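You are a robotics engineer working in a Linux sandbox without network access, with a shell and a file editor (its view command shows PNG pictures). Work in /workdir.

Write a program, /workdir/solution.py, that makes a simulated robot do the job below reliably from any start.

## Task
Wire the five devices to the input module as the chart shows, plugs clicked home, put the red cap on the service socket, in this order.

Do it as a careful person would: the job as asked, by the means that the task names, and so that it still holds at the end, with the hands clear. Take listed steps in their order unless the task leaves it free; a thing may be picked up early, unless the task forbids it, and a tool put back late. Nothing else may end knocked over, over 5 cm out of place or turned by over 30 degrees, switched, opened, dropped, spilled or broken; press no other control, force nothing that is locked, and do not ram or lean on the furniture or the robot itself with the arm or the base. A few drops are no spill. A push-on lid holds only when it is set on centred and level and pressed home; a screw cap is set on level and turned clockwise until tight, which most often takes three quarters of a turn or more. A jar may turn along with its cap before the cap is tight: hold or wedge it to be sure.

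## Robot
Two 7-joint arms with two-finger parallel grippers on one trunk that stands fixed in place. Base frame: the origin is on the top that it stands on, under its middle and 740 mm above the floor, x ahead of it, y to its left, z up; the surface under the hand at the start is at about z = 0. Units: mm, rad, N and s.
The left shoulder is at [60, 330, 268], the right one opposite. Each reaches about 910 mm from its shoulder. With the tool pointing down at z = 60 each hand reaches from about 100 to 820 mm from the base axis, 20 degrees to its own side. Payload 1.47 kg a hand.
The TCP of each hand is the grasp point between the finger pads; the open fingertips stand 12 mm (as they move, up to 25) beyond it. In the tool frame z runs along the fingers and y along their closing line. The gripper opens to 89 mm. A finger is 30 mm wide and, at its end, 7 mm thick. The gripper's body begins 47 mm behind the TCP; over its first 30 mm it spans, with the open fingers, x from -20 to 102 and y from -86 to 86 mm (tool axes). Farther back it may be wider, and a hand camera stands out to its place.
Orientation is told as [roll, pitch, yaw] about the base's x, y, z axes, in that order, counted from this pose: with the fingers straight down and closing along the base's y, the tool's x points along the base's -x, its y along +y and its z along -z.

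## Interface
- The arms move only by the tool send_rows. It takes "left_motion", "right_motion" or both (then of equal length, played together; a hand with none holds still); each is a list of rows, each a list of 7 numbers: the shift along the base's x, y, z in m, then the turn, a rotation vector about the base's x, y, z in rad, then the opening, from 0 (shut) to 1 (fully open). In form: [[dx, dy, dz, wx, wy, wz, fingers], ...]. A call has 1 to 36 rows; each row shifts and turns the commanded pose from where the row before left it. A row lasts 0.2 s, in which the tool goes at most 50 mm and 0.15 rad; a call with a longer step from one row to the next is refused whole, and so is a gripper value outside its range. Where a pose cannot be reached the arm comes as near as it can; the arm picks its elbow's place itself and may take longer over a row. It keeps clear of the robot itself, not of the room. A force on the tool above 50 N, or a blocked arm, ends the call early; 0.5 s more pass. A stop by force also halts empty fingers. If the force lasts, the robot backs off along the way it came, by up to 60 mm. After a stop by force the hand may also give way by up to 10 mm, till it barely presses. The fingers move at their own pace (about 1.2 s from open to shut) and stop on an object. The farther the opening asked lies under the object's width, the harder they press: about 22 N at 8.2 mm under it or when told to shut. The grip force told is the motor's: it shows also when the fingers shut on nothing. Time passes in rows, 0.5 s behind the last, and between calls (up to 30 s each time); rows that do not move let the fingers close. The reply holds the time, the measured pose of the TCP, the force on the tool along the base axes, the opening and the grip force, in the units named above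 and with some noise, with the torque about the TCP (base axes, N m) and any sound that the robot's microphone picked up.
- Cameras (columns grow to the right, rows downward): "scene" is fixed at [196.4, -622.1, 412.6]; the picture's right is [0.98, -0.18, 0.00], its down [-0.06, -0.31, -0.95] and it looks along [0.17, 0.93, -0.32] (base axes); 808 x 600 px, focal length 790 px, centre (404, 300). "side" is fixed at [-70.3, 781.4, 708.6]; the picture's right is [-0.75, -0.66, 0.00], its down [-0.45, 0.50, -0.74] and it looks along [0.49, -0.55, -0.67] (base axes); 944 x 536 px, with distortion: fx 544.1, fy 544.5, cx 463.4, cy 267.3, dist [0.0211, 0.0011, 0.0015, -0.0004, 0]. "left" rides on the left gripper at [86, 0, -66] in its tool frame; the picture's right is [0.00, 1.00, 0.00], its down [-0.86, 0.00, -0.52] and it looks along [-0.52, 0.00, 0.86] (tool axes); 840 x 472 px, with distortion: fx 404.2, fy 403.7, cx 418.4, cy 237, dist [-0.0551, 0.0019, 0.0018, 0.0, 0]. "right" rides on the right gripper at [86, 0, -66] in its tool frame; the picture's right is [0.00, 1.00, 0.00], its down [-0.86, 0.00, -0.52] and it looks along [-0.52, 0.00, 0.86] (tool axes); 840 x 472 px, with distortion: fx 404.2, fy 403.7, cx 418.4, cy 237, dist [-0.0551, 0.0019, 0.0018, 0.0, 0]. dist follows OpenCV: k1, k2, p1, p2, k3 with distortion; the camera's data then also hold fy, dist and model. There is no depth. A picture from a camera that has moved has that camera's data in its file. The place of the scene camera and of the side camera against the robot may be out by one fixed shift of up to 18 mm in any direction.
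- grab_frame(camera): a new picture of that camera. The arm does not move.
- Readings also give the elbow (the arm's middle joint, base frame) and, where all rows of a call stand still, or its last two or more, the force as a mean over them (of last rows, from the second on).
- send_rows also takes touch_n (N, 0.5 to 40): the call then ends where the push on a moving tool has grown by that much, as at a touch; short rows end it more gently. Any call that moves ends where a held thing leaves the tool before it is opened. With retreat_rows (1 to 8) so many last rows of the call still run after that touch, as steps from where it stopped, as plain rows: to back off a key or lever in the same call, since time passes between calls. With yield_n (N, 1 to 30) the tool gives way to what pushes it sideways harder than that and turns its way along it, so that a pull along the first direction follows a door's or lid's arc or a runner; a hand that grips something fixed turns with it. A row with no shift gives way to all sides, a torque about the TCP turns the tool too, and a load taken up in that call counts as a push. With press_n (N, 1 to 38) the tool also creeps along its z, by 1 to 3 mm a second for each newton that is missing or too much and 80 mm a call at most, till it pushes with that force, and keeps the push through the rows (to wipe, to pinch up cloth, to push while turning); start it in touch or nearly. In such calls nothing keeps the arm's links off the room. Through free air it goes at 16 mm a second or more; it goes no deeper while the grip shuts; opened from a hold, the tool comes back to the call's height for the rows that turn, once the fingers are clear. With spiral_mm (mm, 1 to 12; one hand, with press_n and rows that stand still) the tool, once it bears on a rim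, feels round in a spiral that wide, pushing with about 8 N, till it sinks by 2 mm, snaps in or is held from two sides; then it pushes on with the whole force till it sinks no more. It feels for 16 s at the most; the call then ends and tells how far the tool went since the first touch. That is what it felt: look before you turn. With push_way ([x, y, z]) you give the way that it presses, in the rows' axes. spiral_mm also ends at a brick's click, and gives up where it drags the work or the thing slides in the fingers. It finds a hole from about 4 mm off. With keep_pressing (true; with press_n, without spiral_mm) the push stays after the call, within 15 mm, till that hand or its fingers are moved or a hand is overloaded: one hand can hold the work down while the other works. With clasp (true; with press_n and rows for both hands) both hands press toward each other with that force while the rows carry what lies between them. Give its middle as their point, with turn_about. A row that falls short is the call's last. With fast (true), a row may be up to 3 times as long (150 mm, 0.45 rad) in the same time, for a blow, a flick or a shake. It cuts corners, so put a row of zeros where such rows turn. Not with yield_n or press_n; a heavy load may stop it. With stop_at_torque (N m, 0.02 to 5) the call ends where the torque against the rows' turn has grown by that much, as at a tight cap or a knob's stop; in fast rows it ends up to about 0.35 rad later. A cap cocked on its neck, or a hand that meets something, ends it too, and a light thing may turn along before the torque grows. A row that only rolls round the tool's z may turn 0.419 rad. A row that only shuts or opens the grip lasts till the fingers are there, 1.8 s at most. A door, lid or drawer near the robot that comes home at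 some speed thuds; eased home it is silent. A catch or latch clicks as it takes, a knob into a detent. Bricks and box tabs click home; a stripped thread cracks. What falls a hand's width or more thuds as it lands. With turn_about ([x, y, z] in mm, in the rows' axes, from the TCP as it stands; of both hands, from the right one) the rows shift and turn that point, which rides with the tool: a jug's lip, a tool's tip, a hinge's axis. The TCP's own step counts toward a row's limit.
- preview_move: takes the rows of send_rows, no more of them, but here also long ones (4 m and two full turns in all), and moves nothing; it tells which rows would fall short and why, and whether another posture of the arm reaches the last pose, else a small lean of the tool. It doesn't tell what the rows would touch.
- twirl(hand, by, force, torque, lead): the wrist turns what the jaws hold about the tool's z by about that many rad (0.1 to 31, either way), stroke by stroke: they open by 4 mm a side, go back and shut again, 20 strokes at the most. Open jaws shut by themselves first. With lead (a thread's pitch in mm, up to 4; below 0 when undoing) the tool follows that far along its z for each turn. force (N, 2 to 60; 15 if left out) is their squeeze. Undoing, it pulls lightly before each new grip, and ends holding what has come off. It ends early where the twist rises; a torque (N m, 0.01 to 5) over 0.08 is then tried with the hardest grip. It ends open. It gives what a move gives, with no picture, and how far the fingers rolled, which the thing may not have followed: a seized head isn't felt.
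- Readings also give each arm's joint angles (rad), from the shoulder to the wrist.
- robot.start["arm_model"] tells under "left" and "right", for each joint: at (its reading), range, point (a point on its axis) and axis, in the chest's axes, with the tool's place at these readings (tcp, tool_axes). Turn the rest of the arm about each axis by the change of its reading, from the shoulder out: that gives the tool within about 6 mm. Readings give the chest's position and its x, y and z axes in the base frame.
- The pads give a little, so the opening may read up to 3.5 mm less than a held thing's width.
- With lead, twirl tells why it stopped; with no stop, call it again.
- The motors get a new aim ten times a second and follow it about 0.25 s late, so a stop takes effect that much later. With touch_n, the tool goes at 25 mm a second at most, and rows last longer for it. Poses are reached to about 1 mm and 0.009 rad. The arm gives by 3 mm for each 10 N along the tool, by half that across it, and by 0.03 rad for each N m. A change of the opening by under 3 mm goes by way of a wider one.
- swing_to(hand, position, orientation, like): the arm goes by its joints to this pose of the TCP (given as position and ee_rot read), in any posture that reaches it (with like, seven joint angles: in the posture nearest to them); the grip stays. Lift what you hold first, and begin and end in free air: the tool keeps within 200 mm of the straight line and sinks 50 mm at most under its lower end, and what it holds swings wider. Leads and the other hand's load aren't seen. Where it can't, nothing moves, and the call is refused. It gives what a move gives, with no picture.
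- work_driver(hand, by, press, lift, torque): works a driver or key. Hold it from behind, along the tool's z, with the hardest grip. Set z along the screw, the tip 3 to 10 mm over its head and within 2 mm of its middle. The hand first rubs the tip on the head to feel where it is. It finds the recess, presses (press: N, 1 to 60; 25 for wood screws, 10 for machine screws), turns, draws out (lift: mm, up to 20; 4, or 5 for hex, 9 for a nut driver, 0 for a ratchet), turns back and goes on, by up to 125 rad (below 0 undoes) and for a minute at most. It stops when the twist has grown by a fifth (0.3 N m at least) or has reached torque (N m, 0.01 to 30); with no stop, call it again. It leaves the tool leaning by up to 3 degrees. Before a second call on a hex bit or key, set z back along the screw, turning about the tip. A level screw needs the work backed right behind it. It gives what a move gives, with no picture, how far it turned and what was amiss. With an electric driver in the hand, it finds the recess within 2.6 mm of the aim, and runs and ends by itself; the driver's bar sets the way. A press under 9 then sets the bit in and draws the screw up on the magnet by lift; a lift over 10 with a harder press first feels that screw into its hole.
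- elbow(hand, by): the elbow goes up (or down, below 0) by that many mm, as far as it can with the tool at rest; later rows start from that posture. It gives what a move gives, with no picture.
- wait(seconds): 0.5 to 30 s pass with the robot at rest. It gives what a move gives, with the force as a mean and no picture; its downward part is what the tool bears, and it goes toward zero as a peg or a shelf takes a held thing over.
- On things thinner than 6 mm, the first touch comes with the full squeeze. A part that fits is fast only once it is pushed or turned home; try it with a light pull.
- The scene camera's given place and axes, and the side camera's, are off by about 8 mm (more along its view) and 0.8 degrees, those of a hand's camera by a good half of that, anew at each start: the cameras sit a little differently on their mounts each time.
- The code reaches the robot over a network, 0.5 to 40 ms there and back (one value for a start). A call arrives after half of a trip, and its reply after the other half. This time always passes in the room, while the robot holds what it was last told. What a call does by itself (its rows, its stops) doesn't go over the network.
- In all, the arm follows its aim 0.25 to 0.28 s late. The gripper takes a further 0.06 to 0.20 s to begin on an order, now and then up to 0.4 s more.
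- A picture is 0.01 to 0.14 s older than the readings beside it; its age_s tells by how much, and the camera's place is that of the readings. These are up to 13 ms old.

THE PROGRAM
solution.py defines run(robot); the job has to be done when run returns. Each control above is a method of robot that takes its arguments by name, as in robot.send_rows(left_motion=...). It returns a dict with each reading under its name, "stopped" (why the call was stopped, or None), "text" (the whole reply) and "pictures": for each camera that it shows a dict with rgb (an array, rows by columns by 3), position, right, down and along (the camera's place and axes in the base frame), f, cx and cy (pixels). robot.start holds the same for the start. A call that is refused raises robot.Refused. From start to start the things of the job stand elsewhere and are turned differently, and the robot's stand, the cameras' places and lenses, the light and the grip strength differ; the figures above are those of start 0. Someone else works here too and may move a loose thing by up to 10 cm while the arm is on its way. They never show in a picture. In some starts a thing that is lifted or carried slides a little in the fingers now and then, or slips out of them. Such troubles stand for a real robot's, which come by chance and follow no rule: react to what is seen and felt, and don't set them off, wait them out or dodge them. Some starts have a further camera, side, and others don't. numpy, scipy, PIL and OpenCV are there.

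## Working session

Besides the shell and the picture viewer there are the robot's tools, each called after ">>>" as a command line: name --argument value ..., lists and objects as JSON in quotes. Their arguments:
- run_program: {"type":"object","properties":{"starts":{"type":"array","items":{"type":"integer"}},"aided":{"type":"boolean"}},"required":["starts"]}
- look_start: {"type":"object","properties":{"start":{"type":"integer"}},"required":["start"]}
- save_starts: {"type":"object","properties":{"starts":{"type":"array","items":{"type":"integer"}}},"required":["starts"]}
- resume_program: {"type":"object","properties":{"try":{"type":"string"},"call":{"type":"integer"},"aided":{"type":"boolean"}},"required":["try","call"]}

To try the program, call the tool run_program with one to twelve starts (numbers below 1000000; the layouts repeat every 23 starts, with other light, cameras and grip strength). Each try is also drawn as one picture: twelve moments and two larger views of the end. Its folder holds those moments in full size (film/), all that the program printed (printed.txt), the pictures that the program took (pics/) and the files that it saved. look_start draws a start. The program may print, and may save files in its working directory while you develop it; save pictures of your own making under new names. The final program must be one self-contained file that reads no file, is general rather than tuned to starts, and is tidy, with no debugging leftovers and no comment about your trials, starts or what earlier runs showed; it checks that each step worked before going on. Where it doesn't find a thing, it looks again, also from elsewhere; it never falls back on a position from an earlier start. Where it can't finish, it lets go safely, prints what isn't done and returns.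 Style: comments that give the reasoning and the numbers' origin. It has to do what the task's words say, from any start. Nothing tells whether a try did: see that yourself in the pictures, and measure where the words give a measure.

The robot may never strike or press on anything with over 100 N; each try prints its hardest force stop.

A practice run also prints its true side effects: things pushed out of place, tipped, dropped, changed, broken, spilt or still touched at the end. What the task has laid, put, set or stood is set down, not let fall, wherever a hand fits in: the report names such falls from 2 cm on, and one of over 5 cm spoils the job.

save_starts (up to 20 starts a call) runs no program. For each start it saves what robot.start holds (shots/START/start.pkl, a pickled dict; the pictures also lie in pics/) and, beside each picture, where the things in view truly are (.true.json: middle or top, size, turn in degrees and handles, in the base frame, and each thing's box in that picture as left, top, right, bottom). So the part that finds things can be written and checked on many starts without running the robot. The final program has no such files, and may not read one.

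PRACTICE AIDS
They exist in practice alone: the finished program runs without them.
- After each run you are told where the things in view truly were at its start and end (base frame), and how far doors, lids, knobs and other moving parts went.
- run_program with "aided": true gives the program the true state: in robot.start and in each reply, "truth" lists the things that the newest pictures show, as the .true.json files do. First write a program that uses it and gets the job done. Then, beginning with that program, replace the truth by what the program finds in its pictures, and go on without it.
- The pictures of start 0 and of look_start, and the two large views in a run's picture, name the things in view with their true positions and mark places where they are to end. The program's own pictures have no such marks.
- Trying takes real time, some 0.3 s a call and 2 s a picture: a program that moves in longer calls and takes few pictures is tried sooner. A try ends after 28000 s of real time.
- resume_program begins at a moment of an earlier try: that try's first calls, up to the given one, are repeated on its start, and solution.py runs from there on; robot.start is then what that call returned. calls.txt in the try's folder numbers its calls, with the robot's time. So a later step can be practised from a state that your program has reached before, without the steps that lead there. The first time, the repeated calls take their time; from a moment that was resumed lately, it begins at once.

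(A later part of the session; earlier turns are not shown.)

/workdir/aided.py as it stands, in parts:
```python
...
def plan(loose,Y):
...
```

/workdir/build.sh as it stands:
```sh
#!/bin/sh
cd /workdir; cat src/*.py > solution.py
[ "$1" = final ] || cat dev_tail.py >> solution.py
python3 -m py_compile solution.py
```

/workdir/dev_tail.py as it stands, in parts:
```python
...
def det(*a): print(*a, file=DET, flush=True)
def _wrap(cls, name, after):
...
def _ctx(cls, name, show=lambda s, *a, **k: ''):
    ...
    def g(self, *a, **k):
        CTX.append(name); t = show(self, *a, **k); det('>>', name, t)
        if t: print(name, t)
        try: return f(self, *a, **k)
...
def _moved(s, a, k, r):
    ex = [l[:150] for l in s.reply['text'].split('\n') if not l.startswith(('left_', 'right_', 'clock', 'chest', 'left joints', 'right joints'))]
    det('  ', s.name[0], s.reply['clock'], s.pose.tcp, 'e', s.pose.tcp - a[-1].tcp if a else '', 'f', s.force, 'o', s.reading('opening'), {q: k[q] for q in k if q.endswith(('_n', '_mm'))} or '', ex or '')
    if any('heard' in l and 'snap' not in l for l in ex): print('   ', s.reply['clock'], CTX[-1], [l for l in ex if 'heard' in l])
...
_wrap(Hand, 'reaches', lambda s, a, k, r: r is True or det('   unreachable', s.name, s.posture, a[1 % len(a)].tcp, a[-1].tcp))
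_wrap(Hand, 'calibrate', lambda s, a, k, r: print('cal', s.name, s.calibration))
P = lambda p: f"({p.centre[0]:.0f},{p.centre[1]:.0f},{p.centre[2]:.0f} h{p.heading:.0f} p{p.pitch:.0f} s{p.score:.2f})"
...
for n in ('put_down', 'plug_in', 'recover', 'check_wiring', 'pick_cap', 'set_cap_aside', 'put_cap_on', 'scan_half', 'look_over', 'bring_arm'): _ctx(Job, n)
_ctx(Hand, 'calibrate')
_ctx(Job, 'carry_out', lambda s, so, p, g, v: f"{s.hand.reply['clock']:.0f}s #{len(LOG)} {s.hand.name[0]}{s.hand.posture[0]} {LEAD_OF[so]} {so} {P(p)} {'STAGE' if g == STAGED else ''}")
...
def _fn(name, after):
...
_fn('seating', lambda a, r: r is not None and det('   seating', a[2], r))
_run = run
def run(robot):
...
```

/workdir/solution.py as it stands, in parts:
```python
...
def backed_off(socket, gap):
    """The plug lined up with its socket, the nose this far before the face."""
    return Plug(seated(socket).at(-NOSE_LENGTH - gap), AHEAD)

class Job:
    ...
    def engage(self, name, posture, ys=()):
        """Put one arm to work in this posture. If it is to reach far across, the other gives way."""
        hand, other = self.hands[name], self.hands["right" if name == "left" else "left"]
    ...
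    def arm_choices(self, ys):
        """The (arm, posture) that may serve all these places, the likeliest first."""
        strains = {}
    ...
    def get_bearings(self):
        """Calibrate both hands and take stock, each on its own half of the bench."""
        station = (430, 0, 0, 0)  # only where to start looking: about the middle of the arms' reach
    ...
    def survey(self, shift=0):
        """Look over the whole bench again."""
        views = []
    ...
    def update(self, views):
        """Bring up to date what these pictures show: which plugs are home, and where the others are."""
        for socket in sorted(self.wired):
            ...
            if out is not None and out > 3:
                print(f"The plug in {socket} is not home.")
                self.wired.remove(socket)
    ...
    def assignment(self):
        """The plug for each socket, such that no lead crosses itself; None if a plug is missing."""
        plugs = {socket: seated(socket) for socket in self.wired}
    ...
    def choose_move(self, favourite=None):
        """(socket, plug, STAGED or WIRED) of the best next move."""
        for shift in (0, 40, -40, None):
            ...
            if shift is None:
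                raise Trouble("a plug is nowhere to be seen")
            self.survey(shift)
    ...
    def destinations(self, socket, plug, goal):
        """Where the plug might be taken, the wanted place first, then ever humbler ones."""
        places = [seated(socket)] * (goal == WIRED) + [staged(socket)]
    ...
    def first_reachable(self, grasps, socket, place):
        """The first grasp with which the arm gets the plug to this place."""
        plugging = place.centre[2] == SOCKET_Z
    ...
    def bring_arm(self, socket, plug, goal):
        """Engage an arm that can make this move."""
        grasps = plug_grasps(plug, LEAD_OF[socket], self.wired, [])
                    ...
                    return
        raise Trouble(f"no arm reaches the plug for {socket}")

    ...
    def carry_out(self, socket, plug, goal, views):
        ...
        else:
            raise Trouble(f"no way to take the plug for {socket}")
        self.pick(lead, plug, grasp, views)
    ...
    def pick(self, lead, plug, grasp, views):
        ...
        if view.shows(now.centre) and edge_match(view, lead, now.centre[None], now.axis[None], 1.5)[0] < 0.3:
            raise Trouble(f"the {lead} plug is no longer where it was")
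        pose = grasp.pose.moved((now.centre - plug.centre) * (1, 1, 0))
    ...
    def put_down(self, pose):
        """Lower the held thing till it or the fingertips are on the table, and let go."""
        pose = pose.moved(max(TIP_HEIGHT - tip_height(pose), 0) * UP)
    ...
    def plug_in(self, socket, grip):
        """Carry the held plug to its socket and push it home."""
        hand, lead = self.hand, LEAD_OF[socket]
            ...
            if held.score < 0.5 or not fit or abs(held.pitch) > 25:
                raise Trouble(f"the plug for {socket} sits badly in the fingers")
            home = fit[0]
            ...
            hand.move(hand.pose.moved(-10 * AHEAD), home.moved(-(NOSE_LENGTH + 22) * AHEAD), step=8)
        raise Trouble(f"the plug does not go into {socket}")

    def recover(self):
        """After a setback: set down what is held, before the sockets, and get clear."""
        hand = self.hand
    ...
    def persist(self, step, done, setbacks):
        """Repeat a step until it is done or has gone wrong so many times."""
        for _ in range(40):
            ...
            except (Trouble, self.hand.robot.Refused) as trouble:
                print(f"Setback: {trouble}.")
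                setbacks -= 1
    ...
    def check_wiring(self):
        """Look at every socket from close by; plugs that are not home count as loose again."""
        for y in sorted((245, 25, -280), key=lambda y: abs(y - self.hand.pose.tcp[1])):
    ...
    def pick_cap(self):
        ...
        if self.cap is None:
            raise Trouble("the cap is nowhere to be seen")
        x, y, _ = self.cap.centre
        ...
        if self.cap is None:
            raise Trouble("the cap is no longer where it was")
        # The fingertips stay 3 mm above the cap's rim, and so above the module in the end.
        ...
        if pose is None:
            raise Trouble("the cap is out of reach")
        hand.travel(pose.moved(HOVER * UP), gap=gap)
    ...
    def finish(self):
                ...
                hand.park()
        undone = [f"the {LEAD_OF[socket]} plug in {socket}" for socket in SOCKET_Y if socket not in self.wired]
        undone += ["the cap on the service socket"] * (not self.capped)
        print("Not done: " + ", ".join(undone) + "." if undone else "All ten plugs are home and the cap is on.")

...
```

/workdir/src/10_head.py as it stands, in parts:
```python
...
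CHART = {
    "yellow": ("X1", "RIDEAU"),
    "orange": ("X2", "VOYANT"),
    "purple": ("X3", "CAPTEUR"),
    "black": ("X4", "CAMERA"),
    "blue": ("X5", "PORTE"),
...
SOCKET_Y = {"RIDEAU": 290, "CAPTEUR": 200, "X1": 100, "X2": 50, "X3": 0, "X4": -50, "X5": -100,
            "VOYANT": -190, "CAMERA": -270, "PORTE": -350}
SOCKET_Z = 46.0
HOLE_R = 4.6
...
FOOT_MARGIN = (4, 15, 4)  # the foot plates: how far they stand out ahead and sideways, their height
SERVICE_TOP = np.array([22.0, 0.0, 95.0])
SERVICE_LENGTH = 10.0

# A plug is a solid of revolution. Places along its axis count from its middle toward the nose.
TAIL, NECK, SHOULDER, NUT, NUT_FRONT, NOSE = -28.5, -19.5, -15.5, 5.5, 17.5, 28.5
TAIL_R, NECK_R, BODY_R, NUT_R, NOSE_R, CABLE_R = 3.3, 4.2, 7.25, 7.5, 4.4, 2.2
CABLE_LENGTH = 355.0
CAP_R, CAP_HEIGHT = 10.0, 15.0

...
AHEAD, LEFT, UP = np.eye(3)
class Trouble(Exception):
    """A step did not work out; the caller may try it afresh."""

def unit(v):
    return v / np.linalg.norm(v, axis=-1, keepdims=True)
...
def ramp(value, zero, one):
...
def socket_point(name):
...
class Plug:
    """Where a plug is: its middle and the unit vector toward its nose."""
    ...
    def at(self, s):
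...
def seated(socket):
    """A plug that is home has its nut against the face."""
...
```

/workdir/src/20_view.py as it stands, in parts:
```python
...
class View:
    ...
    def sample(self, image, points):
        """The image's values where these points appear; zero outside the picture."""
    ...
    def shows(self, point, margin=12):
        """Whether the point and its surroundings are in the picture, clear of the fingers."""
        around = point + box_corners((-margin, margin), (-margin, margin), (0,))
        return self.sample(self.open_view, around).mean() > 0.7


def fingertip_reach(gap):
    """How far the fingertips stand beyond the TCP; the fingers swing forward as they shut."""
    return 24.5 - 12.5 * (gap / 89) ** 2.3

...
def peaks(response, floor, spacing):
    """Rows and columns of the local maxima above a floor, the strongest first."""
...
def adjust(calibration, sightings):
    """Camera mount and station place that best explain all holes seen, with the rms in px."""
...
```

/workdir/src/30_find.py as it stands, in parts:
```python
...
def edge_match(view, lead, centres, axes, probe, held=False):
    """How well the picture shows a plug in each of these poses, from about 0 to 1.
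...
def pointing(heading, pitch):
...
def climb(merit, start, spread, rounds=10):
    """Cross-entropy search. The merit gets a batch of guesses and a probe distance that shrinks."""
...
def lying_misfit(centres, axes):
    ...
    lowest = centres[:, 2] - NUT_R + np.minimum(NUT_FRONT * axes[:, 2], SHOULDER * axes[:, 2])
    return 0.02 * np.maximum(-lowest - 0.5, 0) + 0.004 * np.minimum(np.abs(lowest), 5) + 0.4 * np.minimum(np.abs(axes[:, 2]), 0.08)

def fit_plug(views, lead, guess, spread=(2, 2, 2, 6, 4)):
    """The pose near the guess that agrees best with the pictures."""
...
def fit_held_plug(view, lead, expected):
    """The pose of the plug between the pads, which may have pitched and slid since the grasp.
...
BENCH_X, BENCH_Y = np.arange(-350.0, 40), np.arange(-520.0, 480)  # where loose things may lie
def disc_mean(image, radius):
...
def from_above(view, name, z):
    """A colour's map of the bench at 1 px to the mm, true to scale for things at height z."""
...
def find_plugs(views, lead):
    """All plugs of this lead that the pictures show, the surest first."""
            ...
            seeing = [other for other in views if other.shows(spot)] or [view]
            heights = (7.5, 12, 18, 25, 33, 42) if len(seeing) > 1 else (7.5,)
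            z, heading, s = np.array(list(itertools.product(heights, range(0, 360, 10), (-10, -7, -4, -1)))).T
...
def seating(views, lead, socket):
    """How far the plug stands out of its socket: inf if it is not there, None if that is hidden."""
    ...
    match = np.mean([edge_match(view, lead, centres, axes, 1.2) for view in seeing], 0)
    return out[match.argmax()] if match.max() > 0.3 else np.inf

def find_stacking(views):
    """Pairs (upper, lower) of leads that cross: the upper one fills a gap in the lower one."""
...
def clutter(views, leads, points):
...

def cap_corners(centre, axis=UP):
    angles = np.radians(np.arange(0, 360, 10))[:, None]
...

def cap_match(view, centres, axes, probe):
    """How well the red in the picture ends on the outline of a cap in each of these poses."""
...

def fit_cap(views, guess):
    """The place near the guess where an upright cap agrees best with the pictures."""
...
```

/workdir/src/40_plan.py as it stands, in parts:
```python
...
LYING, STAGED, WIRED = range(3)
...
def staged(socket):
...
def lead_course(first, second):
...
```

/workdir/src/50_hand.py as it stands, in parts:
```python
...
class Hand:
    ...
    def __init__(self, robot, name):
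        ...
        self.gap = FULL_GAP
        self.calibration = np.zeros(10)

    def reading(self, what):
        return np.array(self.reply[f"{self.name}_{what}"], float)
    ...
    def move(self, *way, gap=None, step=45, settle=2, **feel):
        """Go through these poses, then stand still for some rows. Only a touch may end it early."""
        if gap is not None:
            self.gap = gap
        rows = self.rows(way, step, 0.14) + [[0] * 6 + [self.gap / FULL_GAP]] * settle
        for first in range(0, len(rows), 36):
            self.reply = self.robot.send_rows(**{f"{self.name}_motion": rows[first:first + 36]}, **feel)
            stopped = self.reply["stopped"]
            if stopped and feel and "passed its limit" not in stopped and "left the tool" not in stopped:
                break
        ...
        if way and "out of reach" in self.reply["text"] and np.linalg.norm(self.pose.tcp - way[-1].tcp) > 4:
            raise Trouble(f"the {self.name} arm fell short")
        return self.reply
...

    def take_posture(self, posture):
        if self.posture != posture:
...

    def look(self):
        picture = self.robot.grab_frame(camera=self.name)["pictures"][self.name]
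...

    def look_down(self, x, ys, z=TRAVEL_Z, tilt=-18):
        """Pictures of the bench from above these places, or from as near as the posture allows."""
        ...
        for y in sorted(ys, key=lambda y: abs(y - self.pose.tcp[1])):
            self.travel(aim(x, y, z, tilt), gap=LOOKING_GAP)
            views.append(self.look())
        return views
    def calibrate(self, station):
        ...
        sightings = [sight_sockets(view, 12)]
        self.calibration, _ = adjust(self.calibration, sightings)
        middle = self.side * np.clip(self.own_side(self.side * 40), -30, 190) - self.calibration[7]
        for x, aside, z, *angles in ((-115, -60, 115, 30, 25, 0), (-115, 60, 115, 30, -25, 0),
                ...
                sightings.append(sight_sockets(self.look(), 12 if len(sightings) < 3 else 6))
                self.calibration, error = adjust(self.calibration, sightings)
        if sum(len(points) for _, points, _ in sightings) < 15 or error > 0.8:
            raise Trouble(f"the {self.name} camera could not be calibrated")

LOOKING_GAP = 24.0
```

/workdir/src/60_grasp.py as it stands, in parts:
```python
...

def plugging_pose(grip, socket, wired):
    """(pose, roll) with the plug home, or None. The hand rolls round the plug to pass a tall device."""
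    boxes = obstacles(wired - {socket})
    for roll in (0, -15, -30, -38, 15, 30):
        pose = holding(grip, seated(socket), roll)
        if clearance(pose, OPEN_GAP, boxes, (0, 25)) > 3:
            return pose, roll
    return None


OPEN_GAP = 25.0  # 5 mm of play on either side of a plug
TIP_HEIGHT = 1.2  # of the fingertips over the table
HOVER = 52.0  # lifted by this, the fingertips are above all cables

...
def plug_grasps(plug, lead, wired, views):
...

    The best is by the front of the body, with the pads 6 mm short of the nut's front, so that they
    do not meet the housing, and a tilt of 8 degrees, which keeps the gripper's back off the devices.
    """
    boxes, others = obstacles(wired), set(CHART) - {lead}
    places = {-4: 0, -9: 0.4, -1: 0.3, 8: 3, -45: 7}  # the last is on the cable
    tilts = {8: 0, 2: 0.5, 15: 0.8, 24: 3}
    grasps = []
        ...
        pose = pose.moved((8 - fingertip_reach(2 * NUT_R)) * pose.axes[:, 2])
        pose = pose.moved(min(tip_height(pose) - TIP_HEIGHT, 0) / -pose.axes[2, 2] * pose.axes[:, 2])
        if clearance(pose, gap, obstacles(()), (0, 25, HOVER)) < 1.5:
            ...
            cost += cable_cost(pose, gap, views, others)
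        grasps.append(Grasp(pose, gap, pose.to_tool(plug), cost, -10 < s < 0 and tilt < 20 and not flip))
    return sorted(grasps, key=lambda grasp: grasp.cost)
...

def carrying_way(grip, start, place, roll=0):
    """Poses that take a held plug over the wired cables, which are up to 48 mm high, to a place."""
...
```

```bash
cd /workdir && python3 - <<'EOF'
import re
def sub(path, old, new, count=1):
    s=open(path).read()
    assert s.count(old)>=1, (path, old)
    open(path,'w').write(s.replace(old,new) if count==0 else s.replace(old,new,count))
H='src/10_head.py'
sub(H,'SOCKET_Z = 46.0','SOCKET_Z = 45.0')
sub(H,'''SERVICE_TOP = np.array([22.0, 0.0, 95.0])
SERVICE_LENGTH = 10.0
''','''CAP_HOME = np.array([22.0, 0.0, 93.3])  # the middle of the cap when it is on the service socket
SERVICE_LENGTH = 10.0
''')
sub(H,'CAP_R, CAP_HEIGHT = 10.0, 15.0','CAP_R, CAP_HEIGHT = 9.3, 15.4')
sub(H,'''def unit(v):''','''class OutOfReach(Trouble):
    """An arm stopped short of where it was sent."""


def unit(v):''')

F='src/30_find.py'
s=open(F).read()
s=s[:s.index('def cap_corners')]+s[s.index('def cap_match'):]
s=s[:s.index('def fit_cap(')]+'''def fit_cap(views, guess, firm=(0, 0, 0.01), across=LEFT, lean=0.0):
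    """The pose near the guess that agrees best with the pictures.

    firm is what each mm away from the guess costs along x, y and z; with lean, the cap may also
    have turned by about so many degrees round the axis across.
    """
    def axes(changes):
        return Rotation.from_rotvec(np.radians(changes[:, 3:]) * across).apply(guess.axis)

    def match(changes, probe):
        return np.mean([cap_match(view, guess.centre + changes[:, :3], axes(changes), probe) for view in views], 0)

    def merit(changes, probe):
        return match(changes, probe) - np.abs(changes) @ (*firm, 0.002)

    change = climb(merit, np.zeros(4), (2.5, 2, 2.5, lean), 12)[None]
    return Plug(guess.centre + change[0, :3], axes(change)[0], match(change, 1.3)[0])


def find_cap(views):
    """The cap on the bench, or None: a red spot with no more red around it, unlike the tray."""
    caps = []
    for view in views:
        red = from_above(view, "red", CAP_HEIGHT / 2)
        for row, column in peaks(disc_mean(red, 9) - disc_mean(red, 26), 0.45, 15)[:4]:
            spot = np.array([BENCH_X[row], BENCH_Y[column], CAP_HEIGHT / 2])
            seeing = [other for other in views if other.shows(spot)] or [view]
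            caps.append(fit_cap(seeing, Plug(spot, UP), (0, 0, 0.01 if len(seeing) > 1 else 0.05)))
    return max((cap for cap in caps if cap.score > 0.55), key=lambda cap: cap.score, default=None)


'''
s=s.replace("(7.5, 12, 18, 25, 33, 42)","(7.5, 12, 18, 25, 32, 39, SOCKET_Z)")
s=s.replace('''    return out[match.argmax()] if match.max() > 0.3 else np.inf''','''    # One picture cannot tell a plug that stands out from one that sags; a plug that is home does neither.
    best = np.argmax(match - 0.004 * (np.abs(out) + np.abs(sag) + np.abs(side)))
    return out[best] if match[best] > 0.3 else np.inf''')
s=s.replace('''    return 0.02 * np.maximum(-lowest - 0.5, 0) + 0.004 * np.minimum(np.abs(lowest), 5) + 0.4 * np.minimum(np.abs(axes[:, 2]), 0.08)''','''    return (0.02 * np.maximum(-lowest - 0.5, 0) + 0.004 * np.minimum(np.abs(lowest), 5)
            + 0.4 * np.minimum(np.abs(axes[:, 2]), 0.08))''')
open(F,'w').write(s)

V='src/20_view.py'
sub(V,'''        return self.sample(self.open_view, around).mean() > 0.7
''','''        return self.sample(self.open_view, around).mean() > 0.7

    def shows_well(self, point, margin=12):
        """Whether it is also near the picture's middle column, where little hides it."""
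        return abs(point[1] - self.eye[1]) < 170 and self.shows(point, margin)
''')

A='src/50_hand.py'
sub(A,'''        self.calibration = np.zeros(10)
''','''        self.calibration = np.zeros(10)
        self.pops = []  # where the hand was when a latch was heard to let go
''')
sub(A,'''            stopped = self.reply["stopped"]
''','''            if heard(self.reply, "pop"):
                self.pops.append(self.pose.tcp)
            stopped = self.reply["stopped"]
''')
sub(A,'raise Trouble(f"the {self.name} arm fell short")','raise OutOfReach(f"the {self.name} arm fell short")')
sub(A,'''        """Go through these poses, then stand still for some rows. Only a touch may end it early."""''',
'''        """Go through these poses, then stand still for some rows. Only a touch may end it early.

        A long move misses its end by some 1.5 mm in each direction, a short one by half of that.
        """''')
s=open(A).read()
a,b=s.index('    def take_posture'),s.index('    def look(self)')
s=s[:a]+'''    def is_in(self, posture):
        """Whether the parked arm has this posture's very joint angles; the elbow drifts in use."""
        return np.abs(self.reading("joint angles") - POSTURES[posture][0]).max() < 0.25

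    def take_posture(self, posture):
        self.park()
        if not self.is_in(posture):
            self.reply = self.robot.swing_to(hand=self.name, position=self.resting_place(posture).tcp.tolist(),
                                             orientation=[0, 0, 0], like=list(POSTURES[posture][0]))

'''+s[b:]
s=s.replace('def look_down(self, x, ys, z=TRAVEL_Z, tilt=-18):','def look_down(self, x, ys, z=TRAVEL_Z, tilt=-18, gap=FULL_GAP):')
s=s.replace('''            self.travel(aim(x, y, z, tilt), gap=LOOKING_GAP)
''','''            with contextlib.suppress(OutOfReach):
                self.travel(aim(x, y, z, tilt), gap=gap)
''')
s=s.replace('''

LOOKING_GAP = 24.0
''','')
s=s.replace('''        self.calibration, _ = adjust(self.calibration, sightings)
''','''        self.calibration, error = adjust(self.calibration, sightings)
''')
open(A,'w').write(s)

G='src/60_grasp.py'
s=open(G).read()
a,b=s.index('def plugging_pose'),s.index('OPEN_GAP = 25.0')
s=s[:a]+'''def plugging_pose(grip, socket, wired):
    """(pose, roll, room) with the plug home. The hand rolls round the plug to pass a tall device."""
    boxes = obstacles(wired - {socket})
    options = []
    for roll in (0, -15, -30, -38, 15, 30):
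        pose = holding(grip, seated(socket), roll)
        options.append((pose, roll, clearance(pose, OPEN_GAP, boxes, (0, 25))))
        if options[-1][2] > 4:
            break
    return max(options, key=lambda option: option[2] - 0.02 * abs(option[1]))


'''+s[b:]
s=s.replace('''TIP_HEIGHT = 1.2  # of the fingertips over the table
''','')
s=s.replace("min(tip_height(pose) - TIP_HEIGHT, 0)","min(tip_height(pose), 0)")
s=s.replace('''with the pads 6 mm short of the nut's front, so that they
    do not meet the housing, and a tilt of 8 degrees,''','''with the pads 8 mm short of the nut's front, so that they
    do not meet the housing, and a tilt of 10 degrees,''')
s=s.replace("places = {-4: 0, -9: 0.4, -1: 0.3, 8: 3, -45: 7}","places = {-6: 0, -10: 0.4, -3: 0.4, 8: 3, -45: 7}")
s=s.replace("tilts = {8: 0, 2: 0.5, 15: 0.8, 24: 3}","tilts = {10: 0, 3: 0.8, 17: 0.6, 24: 3}")
s=s.replace("-10 < s < 0 and tilt < 20 and not flip","-12 < s < 0 and not flip")
a=s.index('def carrying_way')
s=s[:a]+'''def is_covered(plug, lead, views):
    """Whether another cable passes over the plug's front, so that lifting it would hook that cable."""
    front = plug.at(np.arange(10.0, NOSE + 8, 2)[:, None])
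    columns = front[:, None] + np.arange(3.0, 42, 3)[:, None] * UP
    return clutter(views, set(CHART) - {lead}, columns).max() > 0.6


def carrying_way(grip, start, place, roll=0):
    """Poses that take a held plug over the wired cables, which are up to 48 mm high, to a place."""
    lane = lambda y, heading: Plug(np.array([LANE_X, y, 57.0]), pointing(heading, 0))
    here = start.from_tool(grip)
    way = [start.moved((57 - here.centre[2]) * UP)]
    if here.centre[0] > LANE_X - 20:
        way.append(holding(grip, lane(here.centre[1], (here.heading + place.heading) / 2)))
    return way + [holding(grip, lane(place.centre[1], place.heading), roll), holding(grip, place, roll)]


def holding_cap(grip, centre):
    """The pose that brings the cap, held at grip in the tool's frame, upright to this place."""
    axes = Rotation.align_vectors([UP], [TOOL_DOWN @ grip.axis])[0].as_matrix() @ TOOL_DOWN
    return Pose(centre - axes @ grip.centre, axes)


def cap_way(start, end):
    """Poses that take the cap along the lane, just above the cables, to 25 mm over its place."""
    low = 85.0
    high = max(low, end.tcp[2] + 25)
    lane = lambda pose, z: aim(LANE_X, pose.tcp[1], z)
    return [start.at_height(low), lane(start, low), lane(end, low), lane(end, high), end.at_height(high),
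            end.moved(25 * UP)]


'''
open(G,'w').write(s)
EOF
cat > src/70_job.py <<'EOF'
# ---------------------------------------------------------------- the job

LEAD_OF = {socket: lead for lead, pair in CHART.items() for socket in pair}
NOSE_LENGTH = NOSE - NUT_FRONT
# The latches take at 12 to 15 N. The hand is held back by 1 mm for each 2.4 N, so an aim that lies
# 14 mm beyond home is sure to raise the force that ends the push.
PUSH_N, OVERSHOOT = 20, 14
CAP_GAP = 2 * CAP_R + 12
# Where the cap can wait: beyond the last device, so that no wired cable hangs over it.
CAP_SPOTS = [(x, SOCKET_Y["PORTE"] - aside, CAP_HEIGHT / 2) for x, aside in ((-25, 75), (-70, 65), (-15, 110), (-120, 65))]


def backed_off(socket, gap):
    """The plug lined up with its socket, the nose this far before the face."""
    return Plug(seated(socket).at(-NOSE_LENGTH - gap), AHEAD)


def is_in_mouth(plug, socket):
    """Whether the plug's nose is in this socket, home or not."""
    return np.linalg.norm(plug.at(NOSE - NOSE_LENGTH / 2) - socket_point(socket)) < 12


class Job:
    def __init__(self, robot):
        self.hands = {name: Hand(robot, name) for name in ("left", "right")}
        self.hand = self.hands["left"]  # the one at work; the other is parked
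        self.failures = (Trouble, robot.Refused)
        self.loose = {lead: [] for lead in CHART}  # plugs as last seen
        self.wired = set()
        self.stacking = set()
        self.setbacks = dict.fromkeys(SOCKET_Y, 0)
        self.cap = None
        self.capped = False

    # ------------------------------------------------------------ arms

    def engage(self, name, posture, ys=()):
        """Put one arm to work in this posture. If it is to reach far across, the other gives way."""
        hand, other = self.hands[name], self.hands["right" if name == "left" else "left"]
        other.park()
        if any(hand.own_side(y) < -170 for y in ys) and other.posture == "inward":
            hand.park()
            other.take_posture("outward")
        if hand is not self.hand or hand.posture != posture:
            hand.take_posture(posture)
        self.hand = hand

    def arm_choices(self, ys):
        """The (arm, posture) that may serve all these places, the likeliest first."""
        strains = {}
        for (name, hand), posture in itertools.product(self.hands.items(), POSTURES):
            low, high = POSTURES[posture][2]
            own = hand.own_side(np.array(ys))
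            beyond = max(low - own.min(), own.max() - high, 0)
            if beyond < 230:
                change = 10 * (hand is not self.hand) + 25 * (posture != hand.posture)
                strains[name, posture] = beyond + change + 0.05 * abs(own.mean() - (low + high) / 2)
        return sorted(strains, key=strains.get)

    def engage_able(self, ys, is_able):
        """Engage an arm that passes this test of its reach, if there is one."""
        for name, posture in self.arm_choices(ys):
            self.engage(name, posture, ys)
            if is_able():
                return True
            self.hand.take_posture(posture)  # the elbow may merely have drifted
            if is_able():
                return True
        return False

    def look_over(self, x, y):
        """A stereo pair from above this place, seen between the open fingers; its base runs across the cables."""
        return self.hand.look_down(x, (y - 35, y + 35), tilt=np.interp(x, (-70, -30), (-18, -10)))

    # ------------------------------------------------------------ what lies where

    def get_bearings(self):
        """Calibrate both hands and take stock, each on its own half of the bench."""
        station = (430, 0, 0, 0)  # only where to start looking: about the middle of the arms' reach
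        for hand in self.hands.values():
            hand.park()
        views = []
        for name in self.hands:
            self.engage(name, "inward")
            self.hand.calibrate(station)
            station = self.hand.calibration[6:10]
            views += self.scan_half()
        self.take_stock(views)

    def scan_half(self, shift=0):
        ys = (10, 130, 250) if self.hand.side > 0 else (-110, -230, -350)
        low, high = POSTURES[self.hand.posture][2]
        own = np.clip(self.hand.own_side(np.array(ys) + shift), low, high + 40)
        return self.hand.look_down(-130, self.hand.side * own - self.hand.calibration[7], 235 + abs(shift), -28, gap=0)

    def survey(self, shift=0):
        """Look over the whole bench again."""
        views = []
        for name in sorted(self.hands, key=lambda name: name != self.hand.name):
            self.engage(name, "inward")
            views += self.scan_half(shift)
        self.take_stock(views)

    def take_stock(self, views):
        self.loose = {lead: [] for lead in CHART}
        self.update(views)
        self.stacking = find_stacking(views)
        self.cap = find_cap(views)

    def update(self, views):
        """Bring up to date what these pictures show: which plugs are home, and where the others are."""
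        for socket in sorted(self.wired):
            out = seating(views, LEAD_OF[socket], socket)
            if out is not None and out > 3:
                print(f"The plug in {socket} is not home.")
                self.wired.remove(socket)
        for lead, sockets in CHART.items():
            homes = [seated(socket) for socket in sockets if socket in self.wired]
            if len(homes) == 2:
                self.loose[lead] = []
                continue
            seen = [plug for plug in find_plugs(views, lead) if plug.score > 0.45 and plug.centre[0] < -8
                    and all(np.linalg.norm(plug.centre - home.centre) > 20 for home in homes)]
            unseen = [plug for plug in self.loose[lead]
                      if sum(view.shows_well(plug.centre, 25) for view in views) < 2
                      and all(np.linalg.norm(plug.centre - other.centre) > 40 for other in seen)]
            self.loose[lead] = (seen + unseen)[:2 - len(homes)]

    def assignment(self):
        """The plug for each socket, such that no lead crosses itself; None if a plug is missing."""
        plugs = {socket: seated(socket) for socket in self.wired}
        for lead, sockets in CHART.items():
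            free = sorted(set(sockets) - self.wired, key=SOCKET_Y.get)
            if len(self.loose[lead]) < len(free):
                return None
            plugs.update(zip(free, sorted(self.loose[lead], key=lambda plug: plug.at(-50)[1])))
        return plugs

    def choose_move(self, favourite=None):
        """(socket, plug, STAGED or WIRED) of the best next move."""
        for shift in (0, 40, -40, None):
            plugs = self.assignment()
            if plugs:
                break
            if shift is None:
                raise Trouble("a plug is nowhere to be seen")
            self.survey(shift)
        costs = plan_moves(plugs, self.wired, self.stacking)
        for socket, goal in costs:
            costs[socket, goal] += (0.002 * abs(plugs[socket].centre[1] - self.hand.pose.tcp[1])
                                    + 1.5 * self.setbacks[socket] - 1.5 * (socket == favourite))
        socket, goal = min(costs, key=costs.get)
        return socket, plugs[socket], goal

    def note_stacking(self, socket, place):
        """A lead that is moved comes to lie on top of those that it passes over."""
        plugs, lead = self.assignment(), LEAD_OF[socket]
        path = carry_path(plugs[socket], place)
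        courses = {name: lead_course(*(plugs[s] for s in pair)) for name, pair in CHART.items()}
        before = courses.pop(lead)
        after = lead_course(*(place if s == socket else plugs[s] for s in CHART[lead]))
        for other, course in courses.items():
            had, has = len(crossings(before, course)), len(crossings(after, course))
            if not had:
                self.stacking -= {(lead, other), (other, lead)}
            if has > had or len(crossings(path, course)):
                self.stacking.add((lead, other))

    def check_wiring(self):
        """Look at every socket from close by; plugs that are not home count as loose again."""
        before = set(self.wired)
        for y in sorted((245, 25, -280), key=lambda y: abs(y - self.hand.pose.tcp[1])):
            if any(abs(SOCKET_Y[socket] - y) < 130 for socket in self.wired):
                self.engage(*self.arm_choices((y,))[0])
                self.update(self.hand.look_down(-90, (y - 45, y + 45), tilt=-5))
        pops = [place for hand in self.hands.values() for place in hand.pops]
        for hand in self.hands.values():
            hand.pops.clear()
        if len(pops) > len(before - self.wired):
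            # A plug can lose its latch without coming out: those near the sound are pressed again.
            for socket in sorted(self.wired):
                if any(abs(SOCKET_Y[socket] - place[1]) < 110 for place in pops):
                    self.wired.remove(socket)
                    self.loose[LEAD_OF[socket]].append(seated(socket))

    # ------------------------------------------------------------ taking and leaving things

    def take(self, pose, width, what):
        """Come down from above on a thing of this width and shut the fingers on it."""
        hand = self.hand
        # The first move ends with the fingertips just over the thing; the short second one is truer.
        for height in (17, 0):
            goal = pose.moved(height * UP)
            hand.move(goal.at_height(hand.pose.tcp[2]), goal, step=8, settle=0, touch_n=4)
            if hand.pose.tcp[2] > goal.tcp[2] + 6:
                raise Trouble(f"something is in the fingers' way to {what}")
        hand.move(gap=0, settle=1)
        if abs(hand.reading("opening") - width) > 3.6:
            raise Trouble(f"the fingers missed {what}")

    def put_down(self, pose):
        """Lower the held thing till it or the fingertips are on the table, and let go."""
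        pose = pose.moved(max(-tip_height(pose), 0) * UP)
        self.hand.move(pose.moved(20 * UP), step=20, settle=0)
        self.hand.move(pose.moved(-2 * UP), step=6, settle=0, touch_n=4)
        self.let_go()

    def let_go(self):
        hand = self.hand
        hand.move(gap=float(hand.reading("opening")) + 10, settle=1)
        out = hand.pose.moved(-35 * hand.pose.axes[:, 2])
        hand.move(out, out.moved(30 * UP - 10 * AHEAD), step=25, settle=0)

    def push_home(self, home, way, travel, feel):
        """Push the held thing along the way to this pose, from so far off. True if it is home.

        With feel, a thing that is stopped at the mouth is worked in with a spiral.
        """
        hand = self.hand
        short = lambda: (home.tcp - hand.pose.tcp) @ way
        # The first row takes out what the hand stands aside, before anything touches.
        reply = hand.move(home.moved(-travel * way), home.moved(OVERSHOOT * way), step=4, settle=0, touch_n=PUSH_N)
        if not heard(reply, "snap") and short() > 1.5 and feel:
            reply = hand.move(press_n=PUSH_N, spiral_mm=4, push_way=(hand.to_base @ way).tolist())
        return heard(reply, "snap") or abs(short()) < 1.5

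    def recover(self):
        """After a setback: set down what is held, before the sockets, and get clear."""
        hand = self.hand
        here = hand.pose
        if hand.gap == 0 and hand.reading("opening") > 2:
            if here.tcp[2] > 45:
                back = here.moved(min(LANE_X - here.tcp[0], 0) * AHEAD)
                heading = np.degrees(np.arctan2(-here.axes[1, 0], -here.axes[0, 0]))
                level = aim(*back.tcp, 10 * (hand.reading("opening") < NUT_R + CAP_R), heading)
                hand.move(back, level, step=20, settle=0)
                self.put_down(level.at_height(0))
            else:
                self.let_go()
        elif here.tcp[2] < TRAVEL_Z - 10:
            hand.move(here.moved(-10 * here.axes[:, 2]), here.at_height(TRAVEL_Z), step=25, settle=0)

    # ------------------------------------------------------------ moving one plug

    def destinations(self, socket, plug, goal):
        """Where the plug might be taken, the wanted place first, then ever humbler ones."""
        places = [seated(socket)] * (goal == WIRED) + [staged(socket)]
        for share in (0.5, 0):
            y = plug.centre[1] + share * (SOCKET_Y[socket] - plug.centre[1])
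            places.append(Plug(np.array([LANE_X, y, NUT_R]), AHEAD))
        places.append(Plug(places[-1].centre, pointing(plug.heading - np.clip(plug.heading, -70, 70), 0)))
        return places

    def first_reachable(self, grasps, socket, place):
        """The first grasp with which the arm gets the plug to this place."""
        tried = []
        for grasp in grasps:
            if any(np.allclose(grasp.pose.axes, axes) for axes in tried):
                continue
            roll = 0
            if is_in_mouth(place, socket):
                _, roll, room = plugging_pose(grasp.grip, socket, self.wired) if grasp.pluggable else (None, 0, 0)
                if room < 3:
                    continue
            tried.append(grasp.pose.axes)
            way = carrying_way(grasp.grip, grasp.pose, place, roll)
            if self.hand.reaches(grasp.pose.at_height(TRAVEL_Z), grasp.pose, *way):
                return grasp
        return None

    def bring_arm(self, socket, plug, goal):
        """Engage an arm that can make this move."""
        grasps = plug_grasps(plug, LEAD_OF[socket], self.wired, [])
        for place in self.destinations(socket, plug, goal):
            if is_in_mouth(place, socket) and not any(grasp.pluggable for grasp in grasps):
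                continue
            if self.engage_able((plug.centre[1], place.centre[1]), lambda: self.first_reachable(grasps, socket, place)):
                return
        raise Trouble(f"no arm reaches the plug for {socket}")

    def move_a_plug(self):
        socket, plug, goal = self.choose_move()
        try:
            # What the look from above shows may change the plan.
            for _ in range(4):
                self.bring_arm(socket, plug, goal)
                views, looked_at = self.look_over(*plug.centre[:2]), (self.hand, plug)
                self.update(views)
                socket, plug, goal = self.choose_move(socket)
                if self.hand is looked_at[0] and np.linalg.norm(plug.centre - looked_at[1].centre) < 45:
                    break
            else:
                raise Trouble("the plugs keep changing their places")
            self.carry_out(socket, plug, goal, views)
        except self.failures:
            self.setbacks[socket] += 1
            raise

    def carry_out(self, socket, plug, goal, views):
        hand, lead = self.hand, LEAD_OF[socket]
        grasps = plug_grasps(plug, lead, self.wired, views)
        for place in self.destinations(socket, plug, goal):
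            # A grasp that only allows laying the plug down costs the handling once more.
            fair = [grasp for grasp in grasps if grasp.cost < grasps[0].cost + 3 or not is_in_mouth(place, socket)]
            grasp = self.first_reachable(fair, socket, place)
            if grasp:
                break
        else:
            raise Trouble(f"no way to take the plug for {socket}")
        grip = self.pick(lead, plug, grasp, views)
        self.note_stacking(socket, place)
        others = [other for other in self.loose[lead] if other is not plug]
        try:
            if is_in_mouth(plug, socket) and is_in_mouth(place, socket):
                if self.push_home(hand.pose.moved((place.centre - plug.centre) * AHEAD), AHEAD, 0, feel=False):
                    return self.leave_home(socket, others)
            if plug.centre[2] > 25 or is_covered(plug, lead, views):
                hand.move(hand.pose.moved(-28 * plug.axis + 2 * UP), step=10, settle=0)
            if is_in_mouth(place, socket):
                self.plug_in(socket, grip)
                self.leave_home(socket, others)
            else:
                hand.move(*carrying_way(grip, hand.pose, place)[:-1], step=25, settle=0)
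                self.put_down(holding(grip, place))
                self.loose[lead] = others + [place]
        except self.failures:
            self.loose[lead] = others + [Plug(np.array([LANE_X, hand.pose.tcp[1], NUT_R]), AHEAD)]
            raise

    def leave_home(self, socket, others):
        self.wired.add(socket)
        self.loose[LEAD_OF[socket]] = others
        self.let_go()

    def pick(self, lead, plug, grasp, views):
        """Take hold of the plug after a last look, as it may have been moved; return it in the tool's frame."""
        hand = self.hand
        hand.travel(grasp.pose.moved(HOVER * UP), gap=grasp.gap)
        view = hand.look()
        now = fit_plug([view, *views], lead, plug, (1, 1, 1, 2, 2))
        if view.shows(now.centre) and edge_match(view, lead, now.centre[None], now.axis[None], 1.5)[0] < 0.3:
            raise Trouble(f"the {lead} plug is no longer where it was")
        on_cable = np.linalg.norm(grasp.grip.centre) > 40
        self.take(grasp.pose.moved((now.centre - plug.centre) * (1, 1, 0)), 2 * (CABLE_R if on_cable else BODY_R),
                  f"the {lead} plug")
        grip = hand.pose.to_tool(now)
        return Plug(grip.centre * (1, 0, 1), unit(grip.axis * (1, 0, 1)))  # the pads have lined it up

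    def plug_in(self, socket, grip):
        """Carry the held plug to its socket and push it home."""
        hand, lead = self.hand, LEAD_OF[socket]
        _, roll, _ = plugging_pose(grip, socket, self.wired)
        hand.move(*carrying_way(grip, hand.pose, backed_off(socket, 22), roll), step=25)
        for attempt in range(3):
            # The plug may have slid or pitched between the pads, so it is measured before each push.
            held = fit_held_plug(hand.look(), lead, hand.pose.from_tool(grip))
            grip = hand.pose.to_tool(held)
            home, _, room = plugging_pose(grip, socket, self.wired)
            if held.score < 0.5 or room < 0 or abs(held.pitch) > 25:
                raise Trouble(f"the plug for {socket} sits badly in the fingers")
            hand.move(*(home.moved(-(NOSE_LENGTH + gap) * AHEAD) for gap in (14, 5)), step=8)
            if self.push_home(home, AHEAD, NOSE_LENGTH + 5, feel=attempt > 0):
                return
            hand.move(hand.pose.moved(-10 * AHEAD), home.moved(-(NOSE_LENGTH + 22) * AHEAD), step=8)
        raise Trouble(f"the plug does not go into {socket}")

    def wire(self):
        if any(hand.pops for hand in self.hands.values()):
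            self.check_wiring()
        self.move_a_plug()
        if len(self.wired) == len(SOCKET_Y):
            self.check_wiring()

    # ------------------------------------------------------------ the cap

    def pick_cap(self, goal):
        """Take the cap from above with an arm that reaches the goal; return it in the tool's frame, and the views."""
        for shift in (0, 40, -40):
            if self.cap is None:
                self.survey(shift)
        if self.cap is None:
            raise Trouble("the cap is nowhere to be seen")
        # The fingertips stay 4 mm above the cap's rim, and so above the module in the end.
        height = fingertip_reach(2 * CAP_R) + 4
        end = aim(*goal).moved((height - CAP_HEIGHT / 2) * UP)
        reaches = lambda pose: self.hand.reaches(pose.at_height(TRAVEL_Z), pose, *cap_way(pose, end), end)
        x, y, _ = self.cap.centre
        if not self.engage_able((y, goal[1]), lambda: reaches(aim(x, y, height))):
            raise Trouble("no arm reaches the cap")
        hand, views = self.hand, self.look_over(x, y)
        seen = find_cap(views)
        self.cap = seen
        if seen is None or np.linalg.norm(seen.centre[:2] - (x, y)) > 45:
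            raise Trouble("the cap is no longer where it was")

        def cost(pose):
            room = clearance(pose, CAP_GAP, obstacles(self.wired), (0, 20, 40, 60))
            return cable_cost(pose, CAP_GAP, views, CHART) + 2 * (1 + pose.axes[0, 0]) + 20 * ramp(room, 6, 0)

        poses = [aim(*seen.centre[:2], height, 0, heading) for heading in range(-75, 76, 15)]
        pose = next(filter(reaches, sorted(poses, key=cost)), None)
        if pose is None:
            raise Trouble("the cap is out of reach")
        hand.travel(pose.moved(HOVER * UP), gap=CAP_GAP)
        view = hand.look()
        now = fit_cap([view, *views], seen)
        if cap_match(view, now.centre[None], UP[None], 1.5)[0] < 0.4:
            raise Trouble("the cap is no longer where it was")
        self.take(pose.moved((now.centre - seen.centre) * (1, 1, 0)), 2 * CAP_R, "the cap")
        grip = hand.pose.to_tool(now)
        return Plug(grip.centre * (1, 0, 1), grip.axis), views

    def cap_is_in_the_way(self):
        return self.cap is not None and self.cap.centre[1] > SOCKET_Y["PORTE"] - 45

    def set_cap_aside(self):
        grip, views = self.pick_cap(CAP_SPOTS[0])
        around = box_points((-17, 17), (-26, 26), (3, 3), 3)[None]
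        spot = np.array(min(CAP_SPOTS, key=lambda spot: clutter(views, [*CHART, "red"], spot + around).sum() // 10))
        pose = holding_cap(grip, spot)
        self.hand.move(*cap_way(self.hand.pose, pose), step=25, settle=0)
        self.put_down(pose)
        self.cap = Plug(spot, UP)

    def put_cap_on(self):
        grip, _ = self.pick_cap(CAP_HOME)
        hand = self.hand
        hand.move(*cap_way(hand.pose, holding_cap(grip, CAP_HOME)), step=30)
        for attempt in range(3):
            # Between the pads a thing slides downward rather than sideways.
            held = fit_cap([hand.look()], hand.pose.from_tool(grip), (0.02, 0, 0.004), hand.pose.axes[:, 1], lean=6)
            grip = hand.pose.to_tool(held)
            if held.score < 0.5 or held.pitch < 70:
                raise Trouble("the cap sits badly in the fingers")
            home = holding_cap(grip, CAP_HOME)
            hand.move(home.moved((SERVICE_LENGTH + 5) * UP), step=8)
            if self.push_home(home, -UP, SERVICE_LENGTH + 5, feel=attempt > 0):
                clicked = heard(hand.reply, "snap")
                self.let_go()
                return self.check_cap(clicked)
            hand.move(hand.pose.moved(12 * UP), home.moved(25 * UP), step=8)
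        raise Trouble("the cap does not go on")

    def check_cap(self, clicked):
        """See that the cap is on; if it has not clicked, press it with the shut fingertips."""
        hand = self.hand
        hand.move(aim(-20, 0, 140, 20), gap=60)
        cap = fit_cap([hand.look()], Plug(CAP_HOME, UP), (0.1, 0, 0))
        if cap.score < 0.5 or np.linalg.norm(cap.centre - CAP_HOME) > 5:
            self.cap = None
            raise Trouble("the cap is not on the service socket")
        if not clicked:
            touching = aim(*CAP_HOME).moved((CAP_HEIGHT / 2 + fingertip_reach(0)) * UP)
            hand.move(hand.pose.at_height(TRAVEL_Z), touching.at_height(TRAVEL_Z), touching.moved(8 * UP), gap=0, step=20)
            self.push_home(touching, -UP, 8, feel=False)
            hand.move(touching.at_height(TRAVEL_Z), step=20)
        self.capped = True

    # ------------------------------------------------------------ all of it

    def persist(self, step, done, setbacks):
        """Repeat a step until it is done or has gone wrong so many times."""
        for _ in range(40):
            if done() or setbacks == 0:
                break
            try:
                step()
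            except self.failures as trouble:
                print(f"Setback: {trouble}.")
                setbacks -= 1
                for _ in range(3):
                    with contextlib.suppress(*self.failures):
                        self.recover()
                        break
        return done()

    def do(self):
        if not self.persist(self.get_bearings, lambda: any(self.loose.values()), 3):
            return
        self.persist(self.set_cap_aside, lambda: not self.cap_is_in_the_way(), 3)
        if self.persist(self.wire, lambda: len(self.wired) == len(SOCKET_Y), 14):
            self.persist(self.put_cap_on, lambda: self.capped, 6)

    def finish(self):
        for hand in self.hands.values():
            with contextlib.suppress(*self.failures):
                hand.park()
        undone = [f"the {LEAD_OF[socket]} plug in {socket}" for socket in SOCKET_Y if socket not in self.wired]
        undone += ["the cap on the service socket"] * (not self.capped)
        print("Not done: " + ", ".join(undone) + "." if undone else "All ten plugs are home and the cap is on.")


def run(robot):
    job = Job(robot)
    job.do()
    job.finish()
EOF
python3 - <<'EOF'
s=open('/workdir/dev_tail.py').read()
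s=s.replace("""ex = [l[:150] for l in s.reply['text'].split('\\n')""","""ex = [l.replace('the force on the tool changed by as much as was asked', 'TOUCH').split('; the commanded')[0][:150] for l in s.reply['text'].split('\\n')""")
s=s.replace("""_ctx(Hand, 'calibrate')""","""_ctx(Hand, 'calibrate'); _ctx(Job, 'check_cap', lambda s, c: f'clicked {c}')
_wrap(Hand, 'take_posture', lambda s, a, k, r: det('   posture', s.name, a, s.reply['clock'], s.reading('joint angles').round(2).tolist()))
_wrap(Hand, 'park', lambda s, a, k, r: s.is_in(s.posture) or det('   drifted', s.name, s.reading('joint angles').round(2).tolist()))
_wrap(Job, 'push_home', lambda s, a, k, r: (r is True and heard(s.hand.reply, 'snap')) or print('   push', r, 'no snap, short', round((a[0].tcp - s.hand.pose.tcp) @ a[1], 1), k))""")
s=s.replace("_run = run","""_fn('fit_cap', lambda a, r: det('   fit_cap', len(a[0]), r.centre, round(r.pitch), round(r.score, 2), 'moved', r.centre - a[1].centre))
_fn('is_covered', lambda a, r: r and print('   covered'))
_run = run""")
s=s.replace("""lambda s, a, k, r: print('cal', s.name, s.calibration))""","""lambda s, a, k, r: det('cal', s.name, s.calibration))""")
s=s.replace("""        if t: print(name, t)""","""        if t: print(t)""")
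open('/workdir/dev_tail.py','w').write(s)
EOF
./build.sh; cat > chk.py <<'EOF'
# poor man's pyflakes: undefined global names and unused top-level names
import ast,builtins,sys,re
src=''.join(open(f).read() for f in sorted(__import__('glob').glob('src/*.py')))
t=ast.parse(src)
stores={n.id for n in ast.walk(t) if isinstance(n,ast.Name) and isinstance(n.ctx,ast.Store)}
defs={n.name for n in ast.walk(t) if isinstance(n,(ast.FunctionDef,ast.ClassDef))}
args={a.arg for n in ast.walk(t) if isinstance(n,ast.arguments) for a in n.args+n.kwonlyargs+[x for x in (n.vararg,n.kwarg) if x]}
imps={(a.asname or a.name).split('.')[0] for n in ast.walk(t) if isinstance(n,(ast.Import,ast.ImportFrom)) for a in n.names}
exc={n.name for n in ast.walk(t) if isinstance(n,ast.ExceptHandler)}
loads={n.id for n in ast.walk(t) if isinstance(n,ast.Name) and isinstance(n.ctx,ast.Load)}
attrs={n.attr for n in ast.walk(t) if isinstance(n,ast.Attribute)}
print('undefined',loads-stores-defs-args-imps-exc-set(dir(builtins)))
print('unused',(stores|defs|imps)-loads-attrs-{'_','run','__init__'})
selfattrs={n.attr for n in ast.walk(t) if isinstance(n,ast.Attribute) and isinstance(n.value,ast.Name) and n.value.id in('self','hand','view')}
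setattrs={n.attr for n in ast.walk(t) if isinstance(n,ast.Attribute) and isinstance(n.ctx,ast.Store)}
print('attr?',selfattrs-setattrs-defs-stores)
print('long',[i+1 for i,l in enumerate(src.split('\n')) if len(l)>120], len(src.split('\n')))
EOF
python3 chk.py
```

```text
undefined set()
unused {'TAIL_R', 'NECK', 'NUT', 'NOSE_R', 'force'}
attr? set()
long [681, 1062, 1506] 1549
```

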